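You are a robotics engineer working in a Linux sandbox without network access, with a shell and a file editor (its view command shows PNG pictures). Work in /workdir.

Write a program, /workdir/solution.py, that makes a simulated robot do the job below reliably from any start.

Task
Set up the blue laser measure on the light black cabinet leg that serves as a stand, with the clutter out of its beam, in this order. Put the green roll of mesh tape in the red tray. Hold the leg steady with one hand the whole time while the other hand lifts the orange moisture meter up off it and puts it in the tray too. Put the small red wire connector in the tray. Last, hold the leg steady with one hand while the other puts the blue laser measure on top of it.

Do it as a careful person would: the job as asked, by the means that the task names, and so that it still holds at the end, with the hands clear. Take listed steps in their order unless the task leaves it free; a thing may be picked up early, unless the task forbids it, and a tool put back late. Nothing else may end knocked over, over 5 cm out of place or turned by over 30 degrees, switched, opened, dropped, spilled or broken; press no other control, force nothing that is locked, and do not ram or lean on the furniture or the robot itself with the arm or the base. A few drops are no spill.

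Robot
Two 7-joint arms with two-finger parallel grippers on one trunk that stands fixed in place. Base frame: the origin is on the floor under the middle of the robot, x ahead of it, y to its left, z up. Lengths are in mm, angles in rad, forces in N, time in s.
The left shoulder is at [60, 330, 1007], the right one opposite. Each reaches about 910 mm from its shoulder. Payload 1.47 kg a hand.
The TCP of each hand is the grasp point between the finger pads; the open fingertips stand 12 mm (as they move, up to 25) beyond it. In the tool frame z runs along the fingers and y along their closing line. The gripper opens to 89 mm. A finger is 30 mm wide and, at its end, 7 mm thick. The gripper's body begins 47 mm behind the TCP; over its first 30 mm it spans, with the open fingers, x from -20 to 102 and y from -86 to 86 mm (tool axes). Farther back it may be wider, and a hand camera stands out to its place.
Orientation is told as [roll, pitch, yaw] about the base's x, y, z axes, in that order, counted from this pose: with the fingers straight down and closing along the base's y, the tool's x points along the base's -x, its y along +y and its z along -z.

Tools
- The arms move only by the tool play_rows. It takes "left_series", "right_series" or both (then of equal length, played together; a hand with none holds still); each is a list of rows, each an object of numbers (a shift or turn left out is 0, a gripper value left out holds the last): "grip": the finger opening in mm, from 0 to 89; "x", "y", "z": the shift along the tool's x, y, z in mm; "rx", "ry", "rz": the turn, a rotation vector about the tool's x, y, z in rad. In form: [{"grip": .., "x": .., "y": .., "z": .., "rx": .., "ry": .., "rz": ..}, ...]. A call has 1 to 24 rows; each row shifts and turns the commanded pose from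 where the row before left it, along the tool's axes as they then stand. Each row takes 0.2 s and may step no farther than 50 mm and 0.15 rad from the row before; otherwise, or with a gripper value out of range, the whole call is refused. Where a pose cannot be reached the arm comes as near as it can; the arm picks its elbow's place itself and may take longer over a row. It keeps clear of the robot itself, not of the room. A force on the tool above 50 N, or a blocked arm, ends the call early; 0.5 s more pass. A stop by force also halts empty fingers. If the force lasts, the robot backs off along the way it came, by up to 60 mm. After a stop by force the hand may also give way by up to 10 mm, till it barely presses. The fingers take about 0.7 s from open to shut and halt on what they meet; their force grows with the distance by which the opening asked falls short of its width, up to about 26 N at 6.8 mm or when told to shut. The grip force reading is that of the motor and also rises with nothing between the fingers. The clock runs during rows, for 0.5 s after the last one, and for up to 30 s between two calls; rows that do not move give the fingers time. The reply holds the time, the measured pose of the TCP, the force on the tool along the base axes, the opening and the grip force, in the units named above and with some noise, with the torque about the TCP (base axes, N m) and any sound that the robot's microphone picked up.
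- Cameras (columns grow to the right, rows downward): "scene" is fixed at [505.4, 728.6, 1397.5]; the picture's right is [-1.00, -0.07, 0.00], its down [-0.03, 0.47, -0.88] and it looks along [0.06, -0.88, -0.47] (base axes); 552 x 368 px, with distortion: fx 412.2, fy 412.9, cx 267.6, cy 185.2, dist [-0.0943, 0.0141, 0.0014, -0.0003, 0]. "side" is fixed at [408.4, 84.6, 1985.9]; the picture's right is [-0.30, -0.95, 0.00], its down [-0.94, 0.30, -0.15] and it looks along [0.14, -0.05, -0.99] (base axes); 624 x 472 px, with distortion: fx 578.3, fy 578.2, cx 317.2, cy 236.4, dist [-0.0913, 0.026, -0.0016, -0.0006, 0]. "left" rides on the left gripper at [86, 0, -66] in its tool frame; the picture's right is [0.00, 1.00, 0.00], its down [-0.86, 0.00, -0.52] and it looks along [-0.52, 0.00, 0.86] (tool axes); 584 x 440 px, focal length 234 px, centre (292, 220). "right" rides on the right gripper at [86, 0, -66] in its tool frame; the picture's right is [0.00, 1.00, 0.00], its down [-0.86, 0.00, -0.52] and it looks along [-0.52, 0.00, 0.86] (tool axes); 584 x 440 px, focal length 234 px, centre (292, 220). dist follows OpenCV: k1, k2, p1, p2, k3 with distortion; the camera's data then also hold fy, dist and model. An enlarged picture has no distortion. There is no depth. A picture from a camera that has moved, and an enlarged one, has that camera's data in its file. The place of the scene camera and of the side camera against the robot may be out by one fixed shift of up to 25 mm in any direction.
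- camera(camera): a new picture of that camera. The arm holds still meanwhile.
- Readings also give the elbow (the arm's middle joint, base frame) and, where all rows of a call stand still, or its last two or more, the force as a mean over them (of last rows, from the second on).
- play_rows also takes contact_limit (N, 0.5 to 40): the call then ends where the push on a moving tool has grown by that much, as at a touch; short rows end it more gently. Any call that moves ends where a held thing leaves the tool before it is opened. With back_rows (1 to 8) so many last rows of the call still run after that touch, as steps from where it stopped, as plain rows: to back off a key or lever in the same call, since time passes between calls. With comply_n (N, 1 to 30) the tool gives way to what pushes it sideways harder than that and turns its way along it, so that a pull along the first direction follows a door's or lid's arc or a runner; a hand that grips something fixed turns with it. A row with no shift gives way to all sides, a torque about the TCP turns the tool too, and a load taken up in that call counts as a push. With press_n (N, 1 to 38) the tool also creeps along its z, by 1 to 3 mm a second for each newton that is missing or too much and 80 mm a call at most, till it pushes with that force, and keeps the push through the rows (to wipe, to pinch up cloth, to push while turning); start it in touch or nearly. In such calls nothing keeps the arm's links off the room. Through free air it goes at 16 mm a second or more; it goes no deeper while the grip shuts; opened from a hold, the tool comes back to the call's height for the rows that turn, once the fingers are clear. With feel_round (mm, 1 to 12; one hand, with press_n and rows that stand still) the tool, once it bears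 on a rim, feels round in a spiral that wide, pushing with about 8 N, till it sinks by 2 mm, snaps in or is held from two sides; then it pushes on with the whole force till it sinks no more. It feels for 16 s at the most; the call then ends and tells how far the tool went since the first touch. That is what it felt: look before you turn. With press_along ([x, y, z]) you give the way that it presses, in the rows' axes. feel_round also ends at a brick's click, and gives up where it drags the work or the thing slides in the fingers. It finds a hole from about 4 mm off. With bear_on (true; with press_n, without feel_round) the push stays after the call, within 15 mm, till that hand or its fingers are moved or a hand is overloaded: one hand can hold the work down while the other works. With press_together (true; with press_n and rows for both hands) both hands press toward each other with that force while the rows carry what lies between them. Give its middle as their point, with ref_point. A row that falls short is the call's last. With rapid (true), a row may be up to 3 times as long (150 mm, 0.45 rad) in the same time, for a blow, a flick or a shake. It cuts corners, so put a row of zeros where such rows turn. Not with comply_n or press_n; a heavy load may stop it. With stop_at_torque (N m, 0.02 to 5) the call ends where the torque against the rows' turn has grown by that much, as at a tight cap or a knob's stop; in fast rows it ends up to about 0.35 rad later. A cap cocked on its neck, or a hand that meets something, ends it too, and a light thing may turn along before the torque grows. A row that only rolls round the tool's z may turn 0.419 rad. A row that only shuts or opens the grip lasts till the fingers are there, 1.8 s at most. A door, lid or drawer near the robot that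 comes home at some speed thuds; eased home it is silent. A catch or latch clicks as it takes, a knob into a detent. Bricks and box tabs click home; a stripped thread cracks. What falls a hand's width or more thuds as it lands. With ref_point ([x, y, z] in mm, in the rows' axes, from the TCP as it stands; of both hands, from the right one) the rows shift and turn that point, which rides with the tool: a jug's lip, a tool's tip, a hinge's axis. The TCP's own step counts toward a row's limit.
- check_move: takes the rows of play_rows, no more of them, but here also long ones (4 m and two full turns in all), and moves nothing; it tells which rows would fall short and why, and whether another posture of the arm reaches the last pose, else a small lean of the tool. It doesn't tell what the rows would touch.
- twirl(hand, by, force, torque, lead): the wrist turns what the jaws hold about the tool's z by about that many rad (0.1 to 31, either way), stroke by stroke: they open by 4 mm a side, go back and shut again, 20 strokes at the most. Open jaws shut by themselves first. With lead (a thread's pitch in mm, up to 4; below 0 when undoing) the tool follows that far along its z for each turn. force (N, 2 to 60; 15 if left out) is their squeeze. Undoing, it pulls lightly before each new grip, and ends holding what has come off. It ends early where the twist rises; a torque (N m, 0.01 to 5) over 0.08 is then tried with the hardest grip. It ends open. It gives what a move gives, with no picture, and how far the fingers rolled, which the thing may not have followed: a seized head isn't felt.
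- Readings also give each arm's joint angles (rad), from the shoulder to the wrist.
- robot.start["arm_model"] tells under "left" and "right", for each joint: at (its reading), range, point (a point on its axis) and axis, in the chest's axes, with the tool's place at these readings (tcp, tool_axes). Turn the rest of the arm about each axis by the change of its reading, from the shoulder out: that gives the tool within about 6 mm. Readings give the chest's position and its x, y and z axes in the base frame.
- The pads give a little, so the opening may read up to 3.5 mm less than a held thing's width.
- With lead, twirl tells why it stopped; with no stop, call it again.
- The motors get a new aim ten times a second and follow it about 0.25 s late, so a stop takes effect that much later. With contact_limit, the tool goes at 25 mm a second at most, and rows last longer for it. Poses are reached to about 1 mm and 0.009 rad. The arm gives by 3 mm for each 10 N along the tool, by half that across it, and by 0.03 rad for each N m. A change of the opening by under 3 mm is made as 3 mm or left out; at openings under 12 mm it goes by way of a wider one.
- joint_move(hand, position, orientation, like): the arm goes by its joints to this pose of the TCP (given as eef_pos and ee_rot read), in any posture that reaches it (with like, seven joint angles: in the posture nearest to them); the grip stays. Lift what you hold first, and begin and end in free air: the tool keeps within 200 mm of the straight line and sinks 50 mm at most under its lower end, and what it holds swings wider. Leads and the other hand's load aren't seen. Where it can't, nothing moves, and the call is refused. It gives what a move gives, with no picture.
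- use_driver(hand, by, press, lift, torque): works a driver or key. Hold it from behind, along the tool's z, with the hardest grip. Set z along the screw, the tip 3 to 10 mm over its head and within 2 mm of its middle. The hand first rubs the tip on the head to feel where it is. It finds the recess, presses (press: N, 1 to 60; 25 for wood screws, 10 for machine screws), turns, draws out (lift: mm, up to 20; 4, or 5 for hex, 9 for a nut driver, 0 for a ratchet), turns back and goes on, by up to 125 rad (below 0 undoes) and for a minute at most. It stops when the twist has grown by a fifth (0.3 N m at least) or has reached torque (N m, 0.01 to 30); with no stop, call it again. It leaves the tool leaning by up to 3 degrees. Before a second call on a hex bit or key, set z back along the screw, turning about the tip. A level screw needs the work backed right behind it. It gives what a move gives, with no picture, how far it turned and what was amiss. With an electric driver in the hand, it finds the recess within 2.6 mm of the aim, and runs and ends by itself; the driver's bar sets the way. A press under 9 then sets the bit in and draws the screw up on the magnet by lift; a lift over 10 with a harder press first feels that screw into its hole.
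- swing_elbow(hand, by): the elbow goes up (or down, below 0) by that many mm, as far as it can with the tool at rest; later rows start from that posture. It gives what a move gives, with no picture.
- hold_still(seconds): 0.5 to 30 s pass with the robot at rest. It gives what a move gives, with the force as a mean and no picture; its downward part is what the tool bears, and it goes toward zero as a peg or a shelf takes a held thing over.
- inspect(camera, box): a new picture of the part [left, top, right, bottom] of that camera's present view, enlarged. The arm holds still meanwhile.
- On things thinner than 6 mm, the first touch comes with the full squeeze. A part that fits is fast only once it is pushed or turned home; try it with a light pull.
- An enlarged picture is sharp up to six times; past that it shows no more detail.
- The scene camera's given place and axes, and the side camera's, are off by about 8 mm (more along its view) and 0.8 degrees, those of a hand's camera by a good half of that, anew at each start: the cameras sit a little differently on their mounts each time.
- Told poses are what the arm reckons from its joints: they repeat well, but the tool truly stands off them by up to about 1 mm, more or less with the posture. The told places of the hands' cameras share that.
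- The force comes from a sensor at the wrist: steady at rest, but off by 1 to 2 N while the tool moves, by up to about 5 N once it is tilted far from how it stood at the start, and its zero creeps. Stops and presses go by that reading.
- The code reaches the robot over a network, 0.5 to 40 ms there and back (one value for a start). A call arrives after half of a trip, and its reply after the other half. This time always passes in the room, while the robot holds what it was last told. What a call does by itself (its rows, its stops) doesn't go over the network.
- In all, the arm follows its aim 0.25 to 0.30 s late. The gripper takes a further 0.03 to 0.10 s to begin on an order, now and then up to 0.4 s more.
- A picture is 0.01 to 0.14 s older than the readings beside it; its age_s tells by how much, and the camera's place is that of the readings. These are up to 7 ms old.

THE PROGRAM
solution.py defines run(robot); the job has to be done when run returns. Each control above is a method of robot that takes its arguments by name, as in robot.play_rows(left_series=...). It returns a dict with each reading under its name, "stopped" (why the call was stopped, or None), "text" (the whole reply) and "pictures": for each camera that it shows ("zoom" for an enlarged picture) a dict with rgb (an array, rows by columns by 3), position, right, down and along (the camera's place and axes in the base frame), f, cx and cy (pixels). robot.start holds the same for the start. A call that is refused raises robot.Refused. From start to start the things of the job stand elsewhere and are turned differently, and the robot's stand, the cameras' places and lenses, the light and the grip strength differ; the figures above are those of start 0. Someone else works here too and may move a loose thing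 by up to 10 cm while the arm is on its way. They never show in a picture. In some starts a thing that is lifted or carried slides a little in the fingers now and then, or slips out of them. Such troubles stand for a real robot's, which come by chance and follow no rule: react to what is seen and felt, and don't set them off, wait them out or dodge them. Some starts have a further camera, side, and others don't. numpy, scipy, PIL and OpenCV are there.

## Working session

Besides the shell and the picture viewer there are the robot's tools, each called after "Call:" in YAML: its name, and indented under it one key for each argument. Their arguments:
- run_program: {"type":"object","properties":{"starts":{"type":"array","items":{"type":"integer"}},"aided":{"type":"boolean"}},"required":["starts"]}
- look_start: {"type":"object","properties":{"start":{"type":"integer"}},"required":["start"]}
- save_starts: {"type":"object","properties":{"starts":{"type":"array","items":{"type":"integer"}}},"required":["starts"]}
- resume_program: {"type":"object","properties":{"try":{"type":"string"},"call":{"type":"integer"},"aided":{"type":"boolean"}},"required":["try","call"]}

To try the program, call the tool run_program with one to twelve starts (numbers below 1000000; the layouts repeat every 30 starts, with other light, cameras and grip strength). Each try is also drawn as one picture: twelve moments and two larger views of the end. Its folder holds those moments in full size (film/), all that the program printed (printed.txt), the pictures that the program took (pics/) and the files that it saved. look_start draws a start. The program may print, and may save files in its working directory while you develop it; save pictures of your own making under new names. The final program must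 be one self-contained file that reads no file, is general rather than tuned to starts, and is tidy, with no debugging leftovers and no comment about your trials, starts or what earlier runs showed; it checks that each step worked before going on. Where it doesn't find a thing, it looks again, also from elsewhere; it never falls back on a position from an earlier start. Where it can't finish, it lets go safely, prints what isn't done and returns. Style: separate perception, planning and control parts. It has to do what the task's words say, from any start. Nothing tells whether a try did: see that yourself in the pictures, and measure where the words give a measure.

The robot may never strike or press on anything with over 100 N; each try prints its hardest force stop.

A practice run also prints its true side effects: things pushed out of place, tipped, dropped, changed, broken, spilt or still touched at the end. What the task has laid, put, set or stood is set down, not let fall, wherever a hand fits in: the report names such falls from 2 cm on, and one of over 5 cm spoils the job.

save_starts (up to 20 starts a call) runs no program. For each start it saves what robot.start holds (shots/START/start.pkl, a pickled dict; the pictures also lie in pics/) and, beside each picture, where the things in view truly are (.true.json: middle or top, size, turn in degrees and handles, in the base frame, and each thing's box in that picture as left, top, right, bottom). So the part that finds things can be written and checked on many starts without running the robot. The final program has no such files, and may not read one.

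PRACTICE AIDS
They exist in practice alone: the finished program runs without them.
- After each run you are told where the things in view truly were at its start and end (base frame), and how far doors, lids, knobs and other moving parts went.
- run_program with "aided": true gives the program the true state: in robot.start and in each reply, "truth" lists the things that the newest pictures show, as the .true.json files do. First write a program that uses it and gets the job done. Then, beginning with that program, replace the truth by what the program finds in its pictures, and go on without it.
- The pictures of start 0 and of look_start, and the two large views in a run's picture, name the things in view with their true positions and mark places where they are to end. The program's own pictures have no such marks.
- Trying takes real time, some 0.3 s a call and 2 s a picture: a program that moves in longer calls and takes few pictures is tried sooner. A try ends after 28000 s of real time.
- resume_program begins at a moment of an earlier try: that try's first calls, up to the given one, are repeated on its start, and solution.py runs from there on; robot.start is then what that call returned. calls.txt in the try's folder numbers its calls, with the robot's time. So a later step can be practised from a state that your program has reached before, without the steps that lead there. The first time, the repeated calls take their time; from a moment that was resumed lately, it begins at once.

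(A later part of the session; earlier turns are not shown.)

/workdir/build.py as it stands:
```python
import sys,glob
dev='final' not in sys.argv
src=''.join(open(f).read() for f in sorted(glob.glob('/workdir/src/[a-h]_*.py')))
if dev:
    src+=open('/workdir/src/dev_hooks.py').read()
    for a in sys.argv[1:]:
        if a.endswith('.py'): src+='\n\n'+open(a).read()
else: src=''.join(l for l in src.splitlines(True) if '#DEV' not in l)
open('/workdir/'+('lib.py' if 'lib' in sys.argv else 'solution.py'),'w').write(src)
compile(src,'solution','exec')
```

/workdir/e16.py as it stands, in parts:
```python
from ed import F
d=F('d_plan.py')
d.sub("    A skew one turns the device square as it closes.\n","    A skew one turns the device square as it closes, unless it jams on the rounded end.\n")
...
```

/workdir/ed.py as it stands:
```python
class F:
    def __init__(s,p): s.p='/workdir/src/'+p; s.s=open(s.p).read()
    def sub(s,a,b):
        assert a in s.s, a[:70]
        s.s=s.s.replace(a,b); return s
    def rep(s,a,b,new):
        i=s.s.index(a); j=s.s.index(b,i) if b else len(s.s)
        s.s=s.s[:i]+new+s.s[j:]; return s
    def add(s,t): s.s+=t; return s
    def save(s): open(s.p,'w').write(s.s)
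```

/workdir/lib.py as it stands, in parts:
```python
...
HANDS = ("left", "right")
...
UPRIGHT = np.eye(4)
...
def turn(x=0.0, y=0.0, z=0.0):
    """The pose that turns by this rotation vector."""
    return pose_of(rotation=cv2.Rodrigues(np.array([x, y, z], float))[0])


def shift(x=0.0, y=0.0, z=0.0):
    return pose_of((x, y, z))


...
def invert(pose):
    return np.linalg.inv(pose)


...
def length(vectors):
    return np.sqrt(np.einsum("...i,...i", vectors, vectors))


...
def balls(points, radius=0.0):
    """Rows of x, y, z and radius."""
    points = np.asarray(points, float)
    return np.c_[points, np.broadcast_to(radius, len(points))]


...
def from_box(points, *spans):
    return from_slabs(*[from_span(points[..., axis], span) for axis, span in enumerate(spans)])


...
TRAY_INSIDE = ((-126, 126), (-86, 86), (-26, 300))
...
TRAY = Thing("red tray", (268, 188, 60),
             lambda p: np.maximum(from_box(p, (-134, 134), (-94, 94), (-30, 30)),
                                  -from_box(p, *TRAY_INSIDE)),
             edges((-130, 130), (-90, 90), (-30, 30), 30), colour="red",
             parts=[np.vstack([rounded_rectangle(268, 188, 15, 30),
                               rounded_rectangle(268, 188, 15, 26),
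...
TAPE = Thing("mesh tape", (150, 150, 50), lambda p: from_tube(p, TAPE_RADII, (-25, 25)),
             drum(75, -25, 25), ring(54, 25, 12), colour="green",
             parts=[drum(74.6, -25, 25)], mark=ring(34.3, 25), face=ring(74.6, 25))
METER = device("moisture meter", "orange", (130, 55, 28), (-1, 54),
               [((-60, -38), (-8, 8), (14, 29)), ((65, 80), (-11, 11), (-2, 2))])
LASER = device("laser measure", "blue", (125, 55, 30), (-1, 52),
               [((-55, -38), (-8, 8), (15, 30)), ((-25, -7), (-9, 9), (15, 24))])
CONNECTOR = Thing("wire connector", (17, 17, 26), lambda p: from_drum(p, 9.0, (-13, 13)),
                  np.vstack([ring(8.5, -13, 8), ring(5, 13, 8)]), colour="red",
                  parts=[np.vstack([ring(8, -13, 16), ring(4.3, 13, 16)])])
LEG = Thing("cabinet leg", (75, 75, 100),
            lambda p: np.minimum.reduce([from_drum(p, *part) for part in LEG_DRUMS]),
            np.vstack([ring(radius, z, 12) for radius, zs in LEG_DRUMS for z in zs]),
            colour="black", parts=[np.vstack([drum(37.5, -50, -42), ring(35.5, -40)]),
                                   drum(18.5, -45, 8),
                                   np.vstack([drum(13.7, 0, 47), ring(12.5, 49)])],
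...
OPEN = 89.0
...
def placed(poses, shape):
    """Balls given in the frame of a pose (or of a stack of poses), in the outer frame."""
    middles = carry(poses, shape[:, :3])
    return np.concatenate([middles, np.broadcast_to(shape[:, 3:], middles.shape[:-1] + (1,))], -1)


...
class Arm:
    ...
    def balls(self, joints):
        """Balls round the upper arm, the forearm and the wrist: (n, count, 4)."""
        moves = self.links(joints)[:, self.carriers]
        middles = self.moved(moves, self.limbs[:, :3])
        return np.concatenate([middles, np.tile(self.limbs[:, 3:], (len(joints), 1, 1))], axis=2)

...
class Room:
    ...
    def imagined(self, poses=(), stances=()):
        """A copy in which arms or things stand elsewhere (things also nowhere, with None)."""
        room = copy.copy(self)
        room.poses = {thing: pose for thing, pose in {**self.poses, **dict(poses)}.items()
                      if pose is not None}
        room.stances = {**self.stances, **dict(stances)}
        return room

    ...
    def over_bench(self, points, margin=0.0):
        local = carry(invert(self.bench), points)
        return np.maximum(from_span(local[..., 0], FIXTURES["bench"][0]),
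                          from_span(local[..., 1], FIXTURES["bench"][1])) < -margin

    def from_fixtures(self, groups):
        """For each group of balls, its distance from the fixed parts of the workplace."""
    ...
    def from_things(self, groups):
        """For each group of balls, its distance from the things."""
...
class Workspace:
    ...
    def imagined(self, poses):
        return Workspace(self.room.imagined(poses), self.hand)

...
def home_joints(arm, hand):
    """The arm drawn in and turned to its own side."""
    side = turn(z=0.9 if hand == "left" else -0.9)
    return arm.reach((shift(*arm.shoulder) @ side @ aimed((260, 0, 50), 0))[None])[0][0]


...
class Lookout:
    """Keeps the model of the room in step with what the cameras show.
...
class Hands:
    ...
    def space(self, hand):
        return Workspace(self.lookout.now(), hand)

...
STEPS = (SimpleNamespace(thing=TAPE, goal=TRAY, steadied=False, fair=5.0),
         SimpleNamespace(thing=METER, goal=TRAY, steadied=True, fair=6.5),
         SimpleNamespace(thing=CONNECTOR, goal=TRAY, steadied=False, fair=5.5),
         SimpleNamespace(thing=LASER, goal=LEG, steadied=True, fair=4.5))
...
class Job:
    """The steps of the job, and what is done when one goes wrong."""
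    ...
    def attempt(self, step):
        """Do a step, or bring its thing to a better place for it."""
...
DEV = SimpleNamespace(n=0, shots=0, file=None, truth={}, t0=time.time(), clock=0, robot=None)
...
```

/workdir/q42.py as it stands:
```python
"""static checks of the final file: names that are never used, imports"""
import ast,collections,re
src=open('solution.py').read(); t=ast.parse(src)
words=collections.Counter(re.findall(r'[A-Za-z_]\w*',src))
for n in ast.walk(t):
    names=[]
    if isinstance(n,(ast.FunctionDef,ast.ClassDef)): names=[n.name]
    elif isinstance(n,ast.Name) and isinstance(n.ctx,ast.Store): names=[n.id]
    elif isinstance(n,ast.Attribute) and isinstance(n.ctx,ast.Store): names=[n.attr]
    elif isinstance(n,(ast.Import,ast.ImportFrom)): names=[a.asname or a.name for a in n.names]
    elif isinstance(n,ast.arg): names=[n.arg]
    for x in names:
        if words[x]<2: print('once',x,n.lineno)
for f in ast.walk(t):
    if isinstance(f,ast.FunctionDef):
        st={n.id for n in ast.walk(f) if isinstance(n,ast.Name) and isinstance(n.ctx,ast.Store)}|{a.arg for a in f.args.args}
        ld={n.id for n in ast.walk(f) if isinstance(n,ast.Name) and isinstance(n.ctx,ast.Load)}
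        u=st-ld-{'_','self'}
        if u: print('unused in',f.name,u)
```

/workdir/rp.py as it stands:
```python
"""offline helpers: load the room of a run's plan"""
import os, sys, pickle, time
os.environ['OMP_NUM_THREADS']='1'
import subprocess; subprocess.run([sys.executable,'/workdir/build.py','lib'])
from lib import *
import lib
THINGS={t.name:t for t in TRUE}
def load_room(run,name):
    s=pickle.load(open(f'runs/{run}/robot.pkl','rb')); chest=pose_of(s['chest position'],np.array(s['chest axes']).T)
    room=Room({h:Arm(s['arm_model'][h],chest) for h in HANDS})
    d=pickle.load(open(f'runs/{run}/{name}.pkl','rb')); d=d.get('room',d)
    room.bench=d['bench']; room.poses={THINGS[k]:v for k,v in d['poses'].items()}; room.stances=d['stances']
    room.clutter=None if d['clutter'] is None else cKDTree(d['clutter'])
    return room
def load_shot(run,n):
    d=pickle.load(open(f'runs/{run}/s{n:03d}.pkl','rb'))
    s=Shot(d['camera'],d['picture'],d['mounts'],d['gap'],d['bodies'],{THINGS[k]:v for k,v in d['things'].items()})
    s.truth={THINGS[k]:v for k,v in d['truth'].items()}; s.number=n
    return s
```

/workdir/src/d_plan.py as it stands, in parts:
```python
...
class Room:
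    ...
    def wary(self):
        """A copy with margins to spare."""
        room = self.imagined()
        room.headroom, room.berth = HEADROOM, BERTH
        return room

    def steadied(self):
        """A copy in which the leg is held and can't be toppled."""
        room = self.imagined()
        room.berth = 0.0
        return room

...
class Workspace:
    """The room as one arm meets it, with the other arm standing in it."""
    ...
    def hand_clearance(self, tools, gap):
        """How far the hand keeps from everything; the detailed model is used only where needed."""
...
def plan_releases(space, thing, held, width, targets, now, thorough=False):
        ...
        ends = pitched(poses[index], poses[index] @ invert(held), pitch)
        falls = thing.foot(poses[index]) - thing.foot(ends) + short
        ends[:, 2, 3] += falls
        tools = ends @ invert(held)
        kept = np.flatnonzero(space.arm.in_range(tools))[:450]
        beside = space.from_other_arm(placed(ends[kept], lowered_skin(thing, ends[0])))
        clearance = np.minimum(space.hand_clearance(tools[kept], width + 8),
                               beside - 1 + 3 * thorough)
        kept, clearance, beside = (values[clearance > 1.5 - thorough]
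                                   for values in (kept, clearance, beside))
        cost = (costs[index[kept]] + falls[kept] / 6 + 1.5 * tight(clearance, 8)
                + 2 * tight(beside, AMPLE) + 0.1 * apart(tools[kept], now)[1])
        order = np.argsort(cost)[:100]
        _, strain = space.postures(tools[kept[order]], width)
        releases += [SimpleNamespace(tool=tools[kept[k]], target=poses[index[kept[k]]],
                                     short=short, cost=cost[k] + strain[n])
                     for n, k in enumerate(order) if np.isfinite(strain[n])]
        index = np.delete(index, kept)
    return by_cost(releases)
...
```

View /workdir/pics/mm210.png

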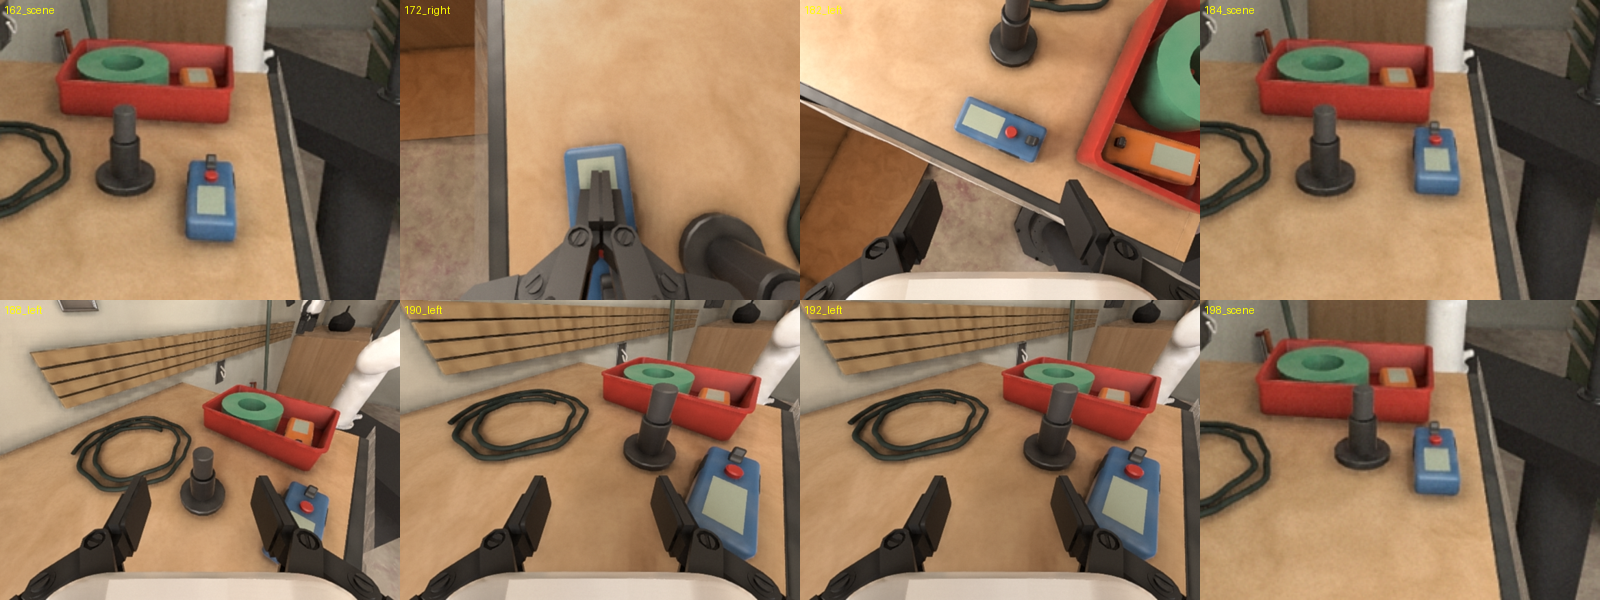

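```bash
cd /workdir && cat > e17.py <<'E'
from ed import F
F('d_plan.py').sub('''        kept, clearance, beside = (values[clearance > 1.5 - thorough]
                                   for values in (kept, clearance, beside))
''','''        fits = clearance > 1.5 - thorough
        # The fingertips stand farther out while they grip than once they have let go.
        fits[fits] = space.hand_clearance(tools[kept[fits]], width) > 0.7
        kept, clearance, beside = kept[fits], clearance[fits], beside[fits]
''').save()
E
cat > q47.py <<'E'
from rp import *
import glob
class J: pass
def step_plan(room,thing,goal,steadied):
    room=room.wary(); room=room.steadied() if steadied else room
    tg=(tray_targets if goal is TRAY else leg_targets)(room,thing,UPRIGHT)
    out=[]
    for hand in HANDS:
        p=(plan_steadied if steadied else plan_alone)(Workspace(room,hand),thing,tg); out.append(p and round(p.cost,1))
    return out
for run in sys.argv[1:]:
    row=[];t0=time.process_time()
    files=sorted(glob.glob(f'runs/{run}/p[0-9]*.pkl'))
    seen=set()
    for f in files:
        room=load_room(run,f.split('/')[-1][:-4]); P=room.poses
        if any(t not in P for t in (TAPE,METER,CONNECTOR,LASER,LEG)): continue
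        intray=lambda t: from_box((invert(P[TRAY])@P[t])[:3,3],*TRAY_INSIDE)<0
        k=next((i for i,t in enumerate((TAPE,METER,CONNECTOR)) if not intray(t)),3)
        if k in seen: continue
        seen.add(k); s=STEPS[k]
        row.append([None if c is None else float(c) for c in step_plan(room,s.thing,s.goal,s.steadied)])
    print(run[4:],row,'%.0fs'%(time.process_time()-t0),flush=True)
E
nproc; R=$(ls -d runs/035_start1* runs/036_start14* | xargs -n1 basename); python build.py lib; sed -i 's/^import subprocess; subprocess.run/import subprocess; os.environ.get("NOBUILD") or subprocess.run/' rp.py
echo "$R" | NOBUILD=1 timeout 560 xargs -P $(nproc) -n1 python q47.py | sort > o47a.txt; wc -l o47a.txt
```

```text
2
21 o47a.txt
```

```bash
cd /workdir && python e17.py && python q46.py | sed -n '/^tape 0 0/,/^clear now/p' | cut -c1-100; R=$(ls -d runs/035_start1* runs/036_start14* | xargs -n1 basename); echo "$R" | NOBUILD=1 timeout 540 xargs -P 2 -n1 python q47.py | sort > o47b.txt; python - <<'E'
a=open('/workdir/o47a.txt').read().splitlines(); b=open('/workdir/o47b.txt').read().splitlines()
print(len(a),len(b), sum(int(l.split()[-1][:-1]) for l in a), sum(int(l.split()[-1][:-1]) for l in b))
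for x,y in zip(a,b):
    if x.rsplit(' ',1)[0]!=y.rsplit(' ',1)[0]: print('A',x); print('B',y)
E
```

```text
tape 0 0 targets 160
   0 releases 21 ('2.24', 0, '6.0') 0.2s
tape 2 2 targets 160
   0 releases 12 ('2.30', 0, '6.0') 0.2s
tape 3 3 targets 160
   0 releases 10 ('2.40', 0, '6.0') 0.3s
tape 4 4 targets 160
   0 releases 19 ('2.53', 0, '6.0') 0.2s
tape 0 4 targets 160
   0 releases 9 ('2.50', 0, '6.0') 0.3s
tape 4 0 targets 160
   0 releases 16 ('2.16', 0, '6.0') 0.2s
tape -3 -3 targets 160
   0 releases 12 ('2.01', 5, '4.8') 0.2s
clear now [16.3] [18.7] [7.8] stretch [525.] top [ 558.3  -28.8 1381.1]
21 21 496 488
A start136 [[None, None], [None, 4.4], [1.7, 2.8], [None, None]] 34s
B start136 [[None, None], [None, 4.6], [1.7, 2.8], [None, None]] 33s
```

```bash
cd /workdir && python build.py final && cp solution.py final_v3.py && diff final_v2.py final_v3.py; python q42.py | tail -5; grep -c "DEV\|pickle\|open(" solution.py; awk 'length>100' solution.py | wc -l
```

```text
1638,1639c1638,1641
<         kept, clearance, beside = (values[clearance > 1.5 - thorough]
<                                    for values in (kept, clearance, beside))
---
>         fits = clearance > 1.5 - thorough
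>         # The fingertips stand farther out while they grip than once they have let go.
>         fits[fits] = space.hand_clearance(tools[kept[fits]], width) > 0.7
>         kept, clearance, beside = kept[fits], clearance[fits], beside[fits]
once run 2848
0
0
```

Call:
run_program:
  starts: [218,219,220,221,222,223,224,225,226,227,228,237]
  aided: false

```text
start 218: the program ran to its end; ended at 226 s after 130 calls; force stops 0; side effects: none; picture: runs/046_start218/film.png
truly, at the start (base frame, mm): mesh tape middle [670.0, -272.0, 915.0], turned -14.0 degrees; punch list tray top [499.0, -38.0, 894.0], turned -141.0 degrees; cabinet leg middle [648.0, 130.0, 940.0], turned -135.0 degrees; moisture meter middle [643.0, 124.0, 1004.0], turned -135.0 degrees; wire connector middle [732.0, 53.0, 903.0], turned 23.0 degrees; laser measure middle [894.0, 198.0, 905.0], turned -156.0 degrees; moisture meter power switch middle [684.0, 165.0, 1025.0], turned to -0.0 degrees (shut 0.0, open 50.0); punch list tray middle [499.0, -38.0, 920.0], turned -141.0 degrees
truly, at the end (base frame, mm): mesh tape middle [468.0, -72.0, 919.0], turned -56.0 degrees; punch list tray top [499.0, -38.0, 894.0], turned -141.0 degrees; cabinet leg middle [676.0, 72.0, 940.0], turned -135.0 degrees; moisture meter middle [556.0, 12.0, 908.0], turned 137.0 degrees; wire connector middle [732.0, 53.0, 903.0], turned 23.0 degrees; laser measure middle [894.0, 198.0, 905.0], turned -156.0 degrees
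truly, parts that move: moisture meter power switch turns from 0 (shut) to 50 (open) degrees: -0 at the start, -0 to -0 on the way, -0 at the end; laser measure measure key slides from 0 (shut) to 4 (open) mm: -0 at the start, -0 to -0 on the way, -0 at the end; laser measure power switch turns from 0 (shut) to 50 (open) degrees: 0 at the start, 0 to 0 on the way, 0 at the end
Trying again to put the mesh tape in the red tray: the mesh tape slipped out of the fingers
Trying again to put the wire connector in the red tray: the cabinet leg is not where it was
Stopping: the hands can't get at the wire connector
Not done: put the wire connector in the red tray
Not done: put the laser measure on the cabinet leg

start 219: the program ran to its end; ended at 296 s after 191 calls; force stops 0; side effects: none; picture: runs/046_start219/film.png
truly, at the start (base frame, mm): mesh tape middle [666.0, -288.0, 915.0], turned -48.0 degrees; punch list tray top [443.0, -89.0, 894.0], turned -45.0 degrees; cabinet leg middle [619.0, 88.0, 940.0], turned -135.0 degrees; moisture meter middle [614.0, 83.0, 1004.0], turned -135.0 degrees; wire connector middle [571.0, -49.0, 903.0], turned -135.0 degrees; laser measure middle [875.0, 270.0, 905.0], turned -159.0 degrees; moisture meter power switch middle [655.0, 123.0, 1025.0], turned to -0.0 degrees (shut 0.0, open 50.0); punch list tray middle [443.0, -89.0, 920.0], turned -45.0 degrees
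truly, at the end (base frame, mm): mesh tape middle [414.0, -53.0, 919.0], turned -43.0 degrees; punch list tray top [443.0, -89.0, 894.0], turned -45.0 degrees; cabinet leg middle [620.0, 88.0, 940.0], turned -134.0 degrees; moisture meter middle [497.0, -144.0, 908.0], turned -143.0 degrees; wire connector middle [415.0, -51.0, 907.0], turned -107.0 degrees; laser measure middle [620.0, 88.0, 1005.0], turned -160.0 degrees
truly, parts that move: moisture meter power switch turns from 0 (shut) to 50 (open) degrees: -0 at the start, -0 to -0 on the way, -0 at the end; laser measure measure key slides from 0 (shut) to 4 (open) mm: -0 at the start, -0 to -0 on the way, -0 at the end; laser measure power switch turns from 0 (shut) to 50 (open) degrees: 0 at the start, 0 to 0 on the way, -0 at the end
Trying again to put the laser measure on the cabinet leg: the laser measure slipped out of the fingers
All four steps are done.

start 220: the program ran to its end; ended at 392 s after 198 calls; force stops 0; side effects: none; picture: runs/046_start220/film.png
truly, at the start (base frame, mm): mesh tape middle [677.0, -316.0, 915.0], turned -106.0 degrees; punch list tray top [513.0, -88.0, 894.0], turned -45.0 degrees; cabinet leg middle [689.0, 89.0, 940.0], turned -135.0 degrees; moisture meter middle [684.0, 83.0, 1004.0], turned -135.0 degrees; wire connector middle [670.0, -39.0, 903.0], turned 175.0 degrees; laser measure middle [899.0, 226.0, 905.0], turned -123.0 degrees; moisture meter power switch middle [725.0, 124.0, 1025.0], turned to -0.0 degrees (shut 0.0, open 50.0); punch list tray middle [513.0, -88.0, 920.0], turned -45.0 degrees
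truly, at the end (base frame, mm): mesh tape middle [484.0, -53.0, 919.0], turned -98.0 degrees; punch list tray top [513.0, -88.0, 894.0], turned -45.0 degrees; cabinet leg middle [689.0, 88.0, 940.0], turned -134.0 degrees; moisture meter middle [562.0, -148.0, 908.0], turned -143.0 degrees; wire connector middle [486.0, -52.0, 907.0], turned 169.0 degrees; laser measure middle [689.0, 88.0, 1005.0], turned 90.0 degrees
truly, parts that move: moisture meter power switch turns from 0 (shut) to 50 (open) degrees: -0 at the start, -0 to -0 on the way, -0 at the end; laser measure measure key slides from 0 (shut) to 4 (open) mm: -0 at the start, -0 to -0 on the way, -0 at the end; laser measure power switch turns from 0 (shut) to 50 (open) degrees: 0 at the start, 0 to 0 on the way, -0 at the end
Trying again to put the laser measure on the cabinet leg: the laser measure slipped out of the fingers
All four steps are done.

start 221: the program ran to its end; ended at 252 s after 157 calls; force stops 0; side effects: none; picture: runs/046_start221/film.png
truly, at the start (base frame, mm): mesh tape middle [626.0, -228.0, 915.0], turned -28.0 degrees; punch list tray top [401.0, -83.0, 894.0], turned -135.0 degrees; cabinet leg middle [670.0, 37.0, 940.0], turned -135.0 degrees; moisture meter middle [665.0, 32.0, 1004.0], turned -135.0 degrees; wire connector middle [613.0, 141.0, 903.0], turned 160.0 degrees; laser measure middle [832.0, 236.0, 905.0], turned -143.0 degrees; moisture meter power switch middle [706.0, 72.0, 1025.0], turned to -0.0 degrees (shut 0.0, open 50.0); punch list tray middle [401.0, -83.0, 920.0], turned -135.0 degrees
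truly, at the end (base frame, mm): mesh tape middle [364.0, -109.0, 919.0], turned 4.0 degrees; cabinet leg middle [671.0, 37.0, 940.0], turned -135.0 degrees; moisture meter middle [458.0, -26.0, 908.0], turned 143.0 degrees; wire connector middle [365.0, -110.0, 907.0], turned 144.0 degrees; laser measure middle [671.0, 40.0, 1005.0], turned 170.0 degrees
truly, parts that move: moisture meter power switch turns from 0 (shut) to 50 (open) degrees: -0 at the start, -0 to -0 on the way, -0 at the end; laser measure measure key slides from 0 (shut) to 4 (open) mm: -0 at the start, -0 to -0 on the way, -0 at the end; laser measure power switch turns from 0 (shut) to 50 (open) degrees: 0 at the start, 0 to 0 on the way, -0 at the end
All four steps are done.

start 222: the program ran to its end; ended at 291 s after 174 calls; force stops 0; side effects: none; picture: runs/046_start222/film.png
truly, at the start (base frame, mm): mesh tape middle [663.0, -235.0, 915.0], turned 117.0 degrees; punch list tray top [424.0, -52.0, 894.0], turned -48.0 degrees; cabinet leg middle [659.0, 119.0, 940.0], turned -135.0 degrees; moisture meter middle [654.0, 114.0, 1004.0], turned -135.0 degrees; wire connector middle [635.0, 204.0, 903.0], turned 111.0 degrees; laser measure middle [738.0, 236.0, 905.0], turned 173.0 degrees; moisture meter power switch middle [694.0, 154.0, 1025.0], turned to -0.0 degrees (shut 0.0, open 50.0); punch list tray middle [424.0, -52.0, 920.0], turned -48.0 degrees
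truly, at the end (base frame, mm): mesh tape middle [397.0, -14.0, 919.0], turned 152.0 degrees; cabinet leg middle [640.0, 185.0, 940.0], turned -135.0 degrees; moisture meter middle [467.0, -112.0, 908.0], turned -147.0 degrees; wire connector middle [401.0, -13.0, 907.0], turned 81.0 degrees; laser measure middle [639.0, 184.0, 1005.0], turned 69.0 degrees
truly, parts that move: moisture meter power switch turns from 0 (shut) to 50 (open) degrees: -0 at the start, -0 to -0 on the way, -0 at the end; laser measure measure key slides from 0 (shut) to 4 (open) mm: -0 at the start, -0 to -0 on the way, -0 at the end; laser measure power switch turns from 0 (shut) to 50 (open) degrees: 0 at the start, 0 to 0 on the way, -0 at the end
Trying again to put the laser measure on the cabinet leg: the cabinet leg is not where it was
All four steps are done.

start 223: the program ran to its end; ended at 252 s after 160 calls; force stops 0; side effects: none; picture: runs/046_start223/film.png
truly, at the start (base frame, mm): mesh tape middle [643.0, -305.0, 915.0], turned -38.0 degrees; punch list tray top [425.0, -166.0, 894.0], turned -44.0 degrees; cabinet leg middle [619.0, 17.0, 940.0], turned -135.0 degrees; moisture meter middle [614.0, 12.0, 1004.0], turned -135.0 degrees; wire connector middle [508.0, 37.0, 903.0], turned 146.0 degrees; laser measure middle [746.0, 122.0, 905.0], turned 123.0 degrees; punch list tray middle [425.0, -166.0, 920.0], turned -44.0 degrees; moisture meter power switch middle [655.0, 52.0, 1025.0], turned to -0.0 degrees (shut 0.0, open 50.0)
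truly, at the end (base frame, mm): mesh tape middle [395.0, -131.0, 919.0], turned -26.0 degrees; punch list tray top [425.0, -166.0, 894.0], turned -44.0 degrees; cabinet leg middle [619.0, 17.0, 940.0], turned -133.0 degrees; moisture meter middle [476.0, -223.0, 908.0], turned -142.0 degrees; wire connector middle [398.0, -132.0, 907.0], turned 138.0 degrees; laser measure middle [619.0, 17.0, 1005.0], turned -160.0 degrees; punch list tray middle [425.0, -166.0, 920.0], turned -44.0 degrees
truly, parts that move: moisture meter power switch turns from 0 (shut) to 50 (open) degrees: -0 at the start, -0 to -0 on the way, -0 at the end; laser measure measure key slides from 0 (shut) to 4 (open) mm: -0 at the start, -0 to -0 on the way, -0 at the end; laser measure power switch turns from 0 (shut) to 50 (open) degrees: 0 at the start, 0 to 0 on the way, -0 at the end
All four steps are done.

start 224: the program ran to its end; ended at 300 s after 173 calls; force stops 0; side effects: none; picture: runs/046_start224/film.png
truly, at the start (base frame, mm): mesh tape middle [724.0, -411.0, 916.0], turned 48.0 degrees; punch list tray top [489.0, -160.0, 894.0], turned 45.0 degrees; cabinet leg middle [663.0, 45.0, 940.0], turned -135.0 degrees; moisture meter middle [657.0, 39.0, 1004.0], turned -135.0 degrees; wire connector middle [623.0, -57.0, 903.0], turned 176.0 degrees; laser measure middle [692.0, 204.0, 905.0], turned -48.0 degrees; punch list tray middle [489.0, -160.0, 920.0], turned 45.0 degrees
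truly, at the end (base frame, mm): mesh tape middle [453.0, -189.0, 919.0], turned 153.0 degrees; punch list tray top [489.0, -160.0, 894.0], turned 45.0 degrees; cabinet leg middle [662.0, 44.0, 940.0], turned -134.0 degrees; moisture meter middle [545.0, -105.0, 908.0], turned 142.0 degrees; wire connector middle [454.0, -190.0, 907.0], turned -76.0 degrees; laser measure middle [661.0, 44.0, 1005.0], turned -100.0 degrees
truly, parts that move: moisture meter power switch turns from 0 (shut) to 50 (open) degrees: -0 at the start, -0 to -0 on the way, -0 at the end; laser measure power switch turns from 0 (shut) to 50 (open) degrees: 0 at the start, 0 to 0 on the way, -0 at the end; laser measure measure key slides from 0 (shut) to 4 (open) mm: -0 at the start, -0 to -0 on the way, -0 at the end
All four steps are done.

start 225: the program ran to its end; ended at 264 s after 164 calls; force stops 0; side effects: none; picture: runs/046_start225/film.png
truly, at the start (base frame, mm): mesh tape middle [695.0, -315.0, 915.0], turned 177.0 degrees; punch list tray top [502.0, -107.0, 894.0], turned -42.0 degrees; cabinet leg middle [657.0, 50.0, 940.0], turned -135.0 degrees; moisture meter middle [652.0, 45.0, 1004.0], turned -135.0 degrees; wire connector middle [753.0, 91.0, 903.0], turned -141.0 degrees; laser measure middle [821.0, 217.0, 905.0], turned 128.0 degrees; punch list tray middle [502.0, -107.0, 920.0], turned -42.0 degrees; moisture meter power switch middle [692.0, 86.0, 1025.0], turned to -0.0 degrees (shut 0.0, open 50.0)
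truly, at the end (base frame, mm): mesh tape middle [539.0, -134.0, 919.0], turned 174.0 degrees; cabinet leg middle [656.0, 50.0, 940.0], turned -135.0 degrees; moisture meter middle [445.0, -56.0, 908.0], turned -124.0 degrees; wire connector middle [540.0, -138.0, 907.0], turned 157.0 degrees; laser measure middle [656.0, 50.0, 1005.0], turned 80.0 degrees
truly, parts that move: moisture meter power switch turns from 0 (shut) to 50 (open) degrees: -0 at the start, -0 to -0 on the way, -0 at the end; laser measure measure key slides from 0 (shut) to 4 (open) mm: -0 at the start, -0 to -0 on the way, -0 at the end; laser measure power switch turns from 0 (shut) to 50 (open) degrees: 0 at the start, 0 to 0 on the way, -0 at the end
All four steps are done.

start 226: the program ran to its end; ended at 338 s after 196 calls; force stops 0; side effects: none; picture: runs/046_start226/film.png
truly, at the start (base frame, mm): mesh tape middle [600.0, -148.0, 915.0], turned 141.0 degrees; punch list tray top [427.0, -21.0, 894.0], turned -129.0 degrees; cabinet leg middle [657.0, 121.0, 940.0], turned -135.0 degrees; moisture meter middle [652.0, 116.0, 1004.0], turned -135.0 degrees; wire connector middle [579.0, 209.0, 903.0], turned 96.0 degrees; laser measure middle [933.0, 140.0, 905.0], turned 54.0 degrees; punch list tray middle [427.0, -21.0, 920.0], turned -129.0 degrees; moisture meter power switch middle [692.0, 157.0, 1025.0], turned to -0.0 degrees (shut 0.0, open 50.0)
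truly, at the end (base frame, mm): mesh tape middle [395.0, -53.0, 919.0], turned 153.0 degrees; punch list tray top [427.0, -21.0, 894.0], turned -129.0 degrees; cabinet leg middle [658.0, 120.0, 940.0], turned -136.0 degrees; moisture meter middle [477.0, 43.0, 908.0], turned 149.0 degrees; wire connector middle [395.0, -52.0, 907.0], turned 129.0 degrees; laser measure middle [657.0, 121.0, 1005.0], turned -170.0 degrees
truly, parts that move: moisture meter power switch turns from 0 (shut) to 50 (open) degrees: -0 at the start, -0 to -0 on the way, -0 at the end; laser measure power switch turns from 0 (shut) to 50 (open) degrees: 0 at the start, 0 to 0 on the way, -0 at the end; laser measure measure key slides from 0 (shut) to 4 (open) mm: -0 at the start, -0 to -0 on the way, -0 at the end; bar clamp screw handle turns from 0 (shut) to 2160 (open) degrees: 0 at the start, 0 to 0 on the way, 0 at the end
Trying again to put the laser measure on the cabinet leg: the laser measure is not where it was
All four steps are done.

start 227: the program ran to its end; ended at 272 s after 162 calls; force stops 0; side effects: none; picture: runs/046_start227/film.png
truly, at the start (base frame, mm): mesh tape middle [727.0, -397.0, 915.0], turned 115.0 degrees; punch list tray top [432.0, -149.0, 894.0], turned -45.0 degrees; cabinet leg middle [609.0, 28.0, 940.0], turned -135.0 degrees; moisture meter middle [604.0, 22.0, 1004.0], turned -135.0 degrees; wire connector middle [491.0, -18.0, 903.0], turned 118.0 degrees; laser measure middle [803.0, 89.0, 905.0], turned 157.0 degrees; moisture meter power switch middle [644.0, 63.0, 1025.0], turned to -0.0 degrees (shut 0.0, open 50.0); punch list tray middle [432.0, -149.0, 920.0], turned -45.0 degrees
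truly, at the end (base frame, mm): mesh tape middle [403.0, -114.0, 919.0], turned -161.0 degrees; punch list tray top [432.0, -149.0, 894.0], turned -45.0 degrees; cabinet leg middle [609.0, 27.0, 940.0], turned -134.0 degrees; moisture meter middle [477.0, -205.0, 908.0], turned -135.0 degrees; wire connector middle [405.0, -113.0, 907.0], turned 113.0 degrees; laser measure middle [609.0, 28.0, 1005.0], turned -160.0 degrees
truly, parts that move: moisture meter power switch turns from 0 (shut) to 50 (open) degrees: -0 at the start, -0 to -0 on the way, -0 at the end; laser measure measure key slides from 0 (shut) to 4 (open) mm: -0 at the start, -0 to -0 on the way, -0 at the end; laser measure power switch turns from 0 (shut) to 50 (open) degrees: 0 at the start, 0 to 0 on the way, -0 at the end
All four steps are done.

start 228: the program ran to its end; ended at 377 s after 192 calls; force stops 0; side effects: none; picture: runs/046_start228/film.png
truly, at the start (base frame, mm): mesh tape middle [720.0, 255.0, 915.0], turned 60.0 degrees; punch list tray top [421.0, 251.0, 894.0], turned 0.0 degrees; cabinet leg middle [424.0, 500.0, 940.0], turned -90.0 degrees; moisture meter middle [424.0, 493.0, 1004.0], turned -90.0 degrees; wire connector middle [444.0, 369.0, 903.0], turned 165.0 degrees; laser measure middle [582.0, 699.0, 905.0], turned 65.0 degrees; moisture meter power switch middle [424.0, 550.0, 1025.0], turned to -0.0 degrees (shut 0.0, open 50.0); punch list tray middle [421.0, 251.0, 920.0], turned 0.0 degrees; laser measure power switch middle [562.0, 655.0, 927.0], turned to 0.0 degrees (shut 0.0, open 50.0)
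truly, at the end (base frame, mm): mesh tape middle [466.0, 250.0, 919.0], turned 63.0 degrees; cabinet leg middle [423.0, 500.0, 940.0], turned -91.0 degrees; moisture meter middle [342.0, 252.0, 908.0], turned -82.0 degrees; wire connector middle [465.0, 252.0, 907.0], turned -160.0 degrees; laser measure middle [424.0, 500.0, 1005.0], turned 80.0 degrees; laser measure measure key middle [421.0, 484.0, 1024.0], slid to -0.0 (shut 0.0, open 4.0); laser measure power switch middle [415.0, 452.0, 1027.0], turned to -0.0 degrees (shut 0.0, open 50.0); moisture meter power switch middle [334.0, 310.0, 929.0], turned to -0.0 degrees (shut 0.0, open 50.0); punch list tray middle [421.0, 251.0, 920.0], turned 0.0 degrees
truly, parts that move: moisture meter power switch turns from 0 (shut) to 50 (open) degrees: -0 at the start, -0 to -0 on the way, -0 at the end; laser measure power switch turns from 0 (shut) to 50 (open) degrees: 0 at the start, 0 to 0 on the way, -0 at the end; laser measure measure key slides from 0 (shut) to 4 (open) mm: -0 at the start, -0 to -0 on the way, -0 at the end
All four steps are done.

start 237: the program ran to its end; ended at 326 s after 197 calls; force stops 0; side effects: none; picture: runs/046_start237/film.png
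truly, at the start (base frame, mm): mesh tape middle [704.0, -370.0, 915.0], turned -160.0 degrees; punch list tray top [458.0, -130.0, 894.0], turned 50.0 degrees; cabinet leg middle [677.0, 30.0, 940.0], turned -135.0 degrees; moisture meter middle [672.0, 25.0, 1004.0], turned -135.0 degrees; wire connector middle [636.0, 127.0, 903.0], turned -155.0 degrees; laser measure middle [817.0, 375.0, 905.0], turned -115.0 degrees; moisture meter power switch middle [713.0, 65.0, 1025.0], turned to -0.0 degrees (shut 0.0, open 50.0); punch list tray middle [458.0, -130.0, 920.0], turned 50.0 degrees
truly, at the end (base frame, mm): mesh tape middle [432.0, -168.0, 919.0], turned -116.0 degrees; cabinet leg middle [678.0, 31.0, 940.0], turned -144.0 degrees; moisture meter middle [507.0, -70.0, 908.0], turned 149.0 degrees; wire connector middle [432.0, -167.0, 907.0], turned 155.0 degrees; laser measure middle [680.0, 29.0, 1005.0], turned 180.0 degrees
truly, parts that move: moisture meter power switch turns from 0 (shut) to 50 (open) degrees: -0 at the start, -0 to -0 on the way, -0 at the end; laser measure measure key slides from 0 (shut) to 4 (open) mm: -0 at the start, -0 to -0 on the way, -0 at the end; laser measure power switch turns from 0 (shut) to 50 (open) degrees: 0 at the start, 0 to 0 on the way, -0 at the end
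Trying again to put the laser measure on the cabinet leg: the laser measure is not where it was
Trying again to put the laser measure on the cabinet leg: the laser measure slipped out of the fingers
All four steps are done.
```

View /workdir/runs/046_start218/film.png

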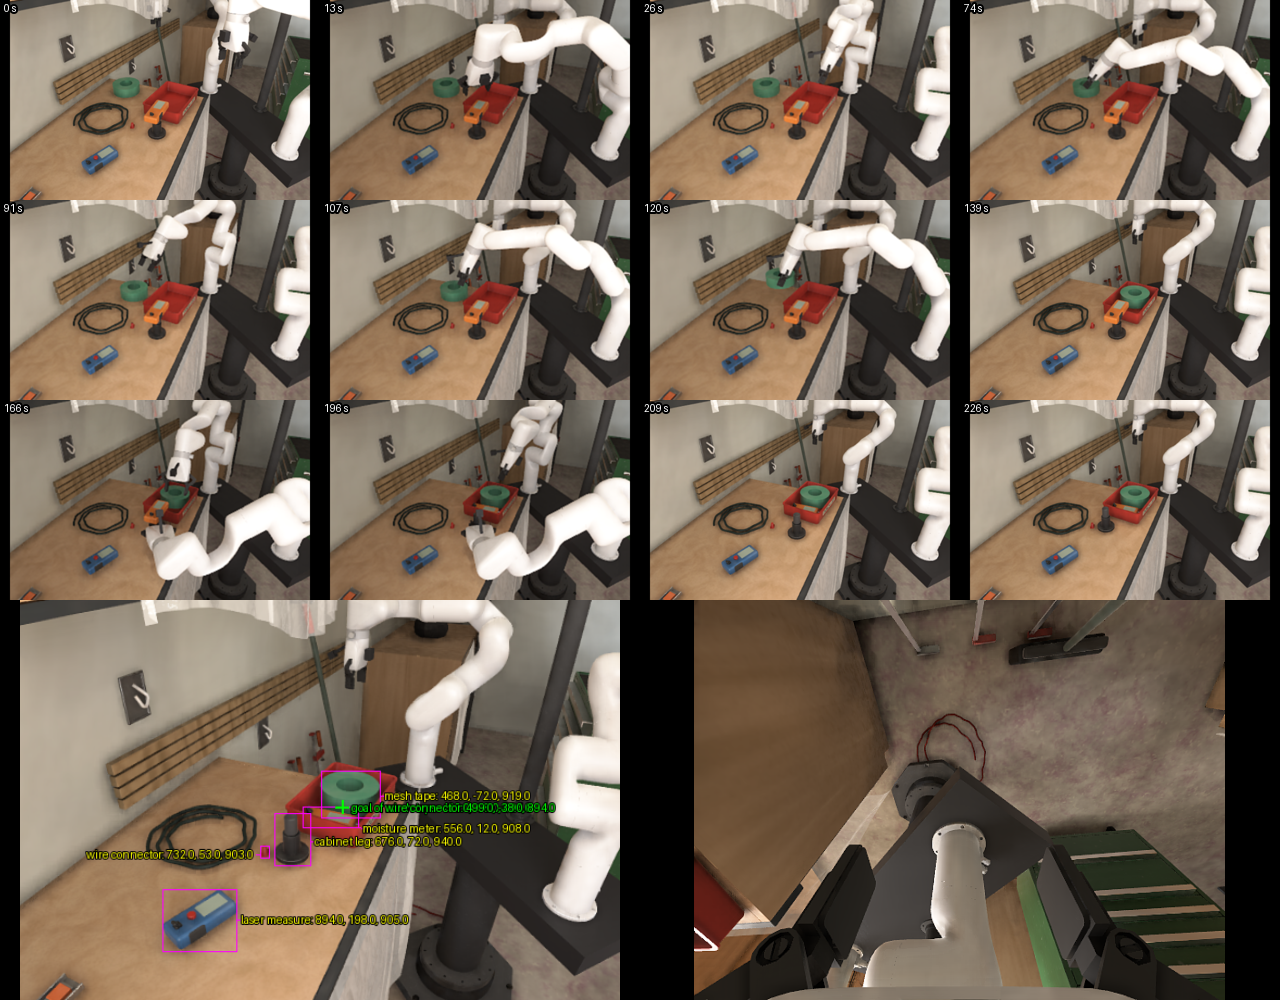

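```bash
cd /workdir && grep -h "is not where it was" runs/0{37,38,41,42,43,44,46}_*/printed.txt | sed 's/Trying again to //' | sort | uniq -c | sort -rn; grep -h "slipped" runs/0{37,38,41,42,43,44,46}_*/printed.txt | sort | uniq -c; grep -n "def attempt" -A32 src/f_task.py | grep DEV; ls runs | grep -E "^03[1-6]_" | tr '\n' ' '; head -c 1500 m5.py
```

```text
     11 put the laser measure on the cabinet leg: the laser measure is not where it was
      7 put the mesh tape in the red tray: the mesh tape is not where it was
      5 put the laser measure on the cabinet leg: the cabinet leg is not where it was
      3 put the moisture meter in the red tray: the moisture meter is not where it was
      1 put the wire connector in the red tray: the cabinet leg is not where it was
      1 put the moisture meter in the red tray: the cabinet leg is not where it was
     10 Trying again to put the laser measure on the cabinet leg: the laser measure slipped out of the fingers
      4 Trying again to put the mesh tape in the red tray: the mesh tape slipped out of the fingers
712-        note_plan(plan)  #DEV
720-            note_plan(detour)  #DEV
723-                note_plan(put_back)  #DEV
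031_start104 031_start108 031_start110 031_start112 031_start113 031_start115 031_start116 031_start118 031_start120 031_start74 031_start83 031_start88 032_start108 032_start110 032_start115 032_start138 032_start145 032_start83 033_start108 033_start121 033_start122 033_start123 033_start124 033_start125 034_start108 035_start126 035_start127 035_start128 035_start129 035_start130 035_start131 035_start132 035_start133 035_start134 035_start135 035_start136 035_start137 036_start139 036_start140 036_start141 036_start142 036_start143 036_start144 036_start146 036_start147 036_start148 036_start149 036_start162 036_start175 from t1 import *
D,cal=pickle.load(open('cal2.pkl','rb')); B=pickle.load(open('bench.pkl','rb'))
def shots_of(i,mounts):
    L=pickle.load(open(f'runs/005_start{i}/log.pkl','rb'))
    return [Shot(c,p,mounts,b[c+'_finger_gap']) for n,k,b,r in L for c,p in r.get('pictures',{}).items()]
# rays of image points in the plane across the bench (y,z): profile of brightness against elevation angle
ims=[]
for i,m,P in cal[:3]:
    s,T=load(i); sh=shots_of(i,m); m['scene']=np.zeros(6); m['side']=np.zeros(6)
    st=[Shot(c,p,m,s.get(c+'_finger_gap')) for c,p in s['pictures'].items()]
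    known=[(k,tpose(T,k)) for k in (TRAY,TAPE,METER,LASER)]; align_cameras([x for x in st if x.camera=='scene'],known,False)
    use=[sh[9],sh[10],[x for x in st if x.camera=='scene'][0],[x for x in st if x.camera=='left'][0]]
    row=[]
    for x in use:
        print(i,x.camera,(invert(B[i])@x.pose)[:3,3])
        X,Z=np.meshgrid(np.arange(-250,50,1.),np.arange(260,-60,-1.)); G=carry(B[i],np.stack([X,X*0+605,Z],-1))
        im=(sample(x.rgb,x.project(G)[0])[:,:,::-1]*255).astype('u1').copy()
        for z in range(0,260,50): cv2.line(im,(0,260-z),(25,260-z),(255,255,0),1)
        row.append(im)
    ims.append(np.hstack(row))
cv2.imwrite('v/a.png',np.vstack(ims))
```

```bash
cd /workdir && cat > q48.py <<'E'
"""q48.py STEP VICTIM N layouts...: imagined attempts after a thing was moved"""
from rp import *
import glob
RUNS={}
for r in sorted(glob.glob('runs/03[1-6]_start*')): 
    if len(glob.glob(r+'/p[0-9]*.pkl'))>=4: RUNS[int(r.split('start')[1])%30]=r[5:]
def stage(layout,k):
    run=RUNS[layout]; files=sorted(glob.glob(f'runs/{run}/p[0-9]*.pkl'))
    first=load_room(run,'p01')
    for f in files:
        room=load_room(run,f.split('/')[-1][:-4]); P=room.poses
        intray=lambda t: t in P and from_box((invert(P[TRAY])@P[t])[:3,3],*TRAY_INSIDE)<0
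        if next((i for i,t in enumerate((TAPE,METER,CONNECTOR)) if not intray(t)),3)==k:
            for h in HANDS: room.stances[h]=(home_joints(room.arms[h],h),OPEN)
            return room,first
class Done(Exception): pass
def imagine(room,k,leg_place):
    job=Job.__new__(Job); log=[]
    job.room=room; job.tape_ends=(-1,1); job.leg_place=leg_place; DEV.room=room
    job.hands=SimpleNamespace(free=lambda:list(HANDS),hold=None)
    job.lookout=Lookout.__new__(Lookout); job.lookout.room=room; job.lookout.lost=set(); job.lookout.now=lambda:room
    def relocate(d,thing,planned):
        log.append('%s %s %.0f'%('drag' if hasattr(d,'touch') else 'move',thing.name.split()[-1],length((d.target-room.poses[thing])[:2,3]))); room.poses[thing]=d.target
    def carry_out(plan,step,planned): log.append('ok %.1f'%plan.cost); raise Done
    job.relocate,job.carry_out=relocate,carry_out
    try:
        for _ in range(6): job.attempt(STEPS[k])
        log.append('FAIL loops')
    except Done: pass
    except Unfinished: log.append('FAIL')
    return log
lib.note_plan=lambda p:None
def moved(room,victim,rng):
    pose=room.poses[victim]; rest=room.imagined({victim:None})
    for _ in range(200):
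        d,a=rng.uniform(55,100),rng.uniform(0,2*np.pi)
        new=shift(d*np.cos(a),d*np.sin(a))@pose@turn(z=rng.uniform(-.2,.2)*(not victim.round))
        skin=placed(new[None],balls(victim.skin))
        if rest.from_things(skin)[0]>8 and room.over_bench(skin[0,:,:3],0).all() and room.from_fixtures(placed((shift(z=12)@new)[None],balls(victim.skin)))[0]>2: return new
if __name__=='__main__':
    k,victim,n=int(sys.argv[1]),globals()[sys.argv[2]],sys.argv[3]
    for layout in map(int,sys.argv[4:]):
        for i in (range(int(n)) if ',' not in n else map(int,filter(None,n.split(',')))):
            room,first=stage(layout,k); new=moved(room,victim,np.random.default_rng([layout,i,k]))
            if new is None or STEPS[k].thing not in room.poses: continue
            leg_place=room.poses[LEG]; room.poses[victim]=new; t0=time.process_time()
            gap=length((room.poses[STEPS[k].thing]-room.poses[LEG if victim is STEPS[k].thing else victim])[:2,3])
            print(k,sys.argv[2],layout,i,'gap %.0f'%gap,imagine(room,k,leg_place),'%.0fs'%(time.process_time()-t0),flush=True)
E
python build.py lib; NOBUILD=1 python -c "
from q48 import *
print(len(RUNS))"; (seq 0 29 | NOBUILD=1 timeout 570 xargs -P 2 -n1 python q48.py 2 LEG 8 > o48a.txt 2>&1); wc -l o48a.txt; grep -v "\['ok" o48a.txt | head -40
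```

```text
30
213 o48a.txt
2 LEG 4 2 gap 54 ['FAIL'] 3s
Traceback (most recent call last):
  File "/workdir/q48.py", line 44, in <module>
    room,first=stage(layout,k); new=moved(room,victim,np.random.default_rng([layout,i,k]))
    ^^^^^^^^^^
TypeError: cannot unpack non-iterable NoneType object
2 LEG 22 0 gap 57 ['FAIL'] 4s
2 LEG 22 4 gap 80 ['FAIL'] 4s
2 LEG 22 5 gap 104 ['move connector 190', 'ok 1.8'] 7s
2 LEG 26 1 gap 84 ['FAIL'] 4s
2 LEG 26 4 gap 80 ['FAIL'] 4s
```

```bash
cd /workdir && python - <<'E'
s=open('q48.py').read()
s=s.replace("            room,first=stage(layout,k); new=","            if stage(layout,k) is None: break\n            room,first=stage(layout,k)\n            if victim not in room.poses: break\n            new=")
open('q48.py','w').write(s)
E
cat > mc.sh <<'E'
# mc.sh OUT STEP VICTIM N
seq 0 29 | NOBUILD=1 xargs -P 2 -n1 python q48.py $2 $3 $4 > $1 2>&1
echo "$1: $(wc -l < $1) cases, $(grep -c FAIL $1) fail"
E
bash mc.sh o48b.txt 2 CONNECTOR 6; bash mc.sh o48c.txt 2 LASER 4; bash mc.sh o48d.txt 1 LASER 2; bash mc.sh o48e.txt 1 CONNECTOR 2; grep -h "FAIL\|Error" o48[b-e].txt
```

```text
o48b.txt: 174 cases, 5 fail
Still running in the background as job /tmp/bash_jobs.1000/500806263f40 (pid 15006).
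```

```bash
cd /workdir && cat /tmp/bash_jobs.1000/500806263f40/stdout; sed -n '/    def plan_detour/,/    def carry_out/p;/    def attempt/,/    def recover/p' src/f_task.py | grep -c .
```

```text
o48b.txt: 174 cases, 5 fail
o48c.txt: 116 cases, 1 fail
o48d.txt: 58 cases, 0 fail
o48e.txt: 56 cases, 0 fail
2 CONNECTOR 8 0 gap 99 ['FAIL'] 5s
2 CONNECTOR 17 1 gap 179 ['FAIL'] 5s
2 CONNECTOR 21 1 gap 142 ['FAIL'] 5s
2 CONNECTOR 22 3 gap 202 ['FAIL'] 3s
2 CONNECTOR 29 0 gap 131 ['FAIL'] 4s
2 LASER 22 3 gap 83 ['FAIL'] 4s
50
```

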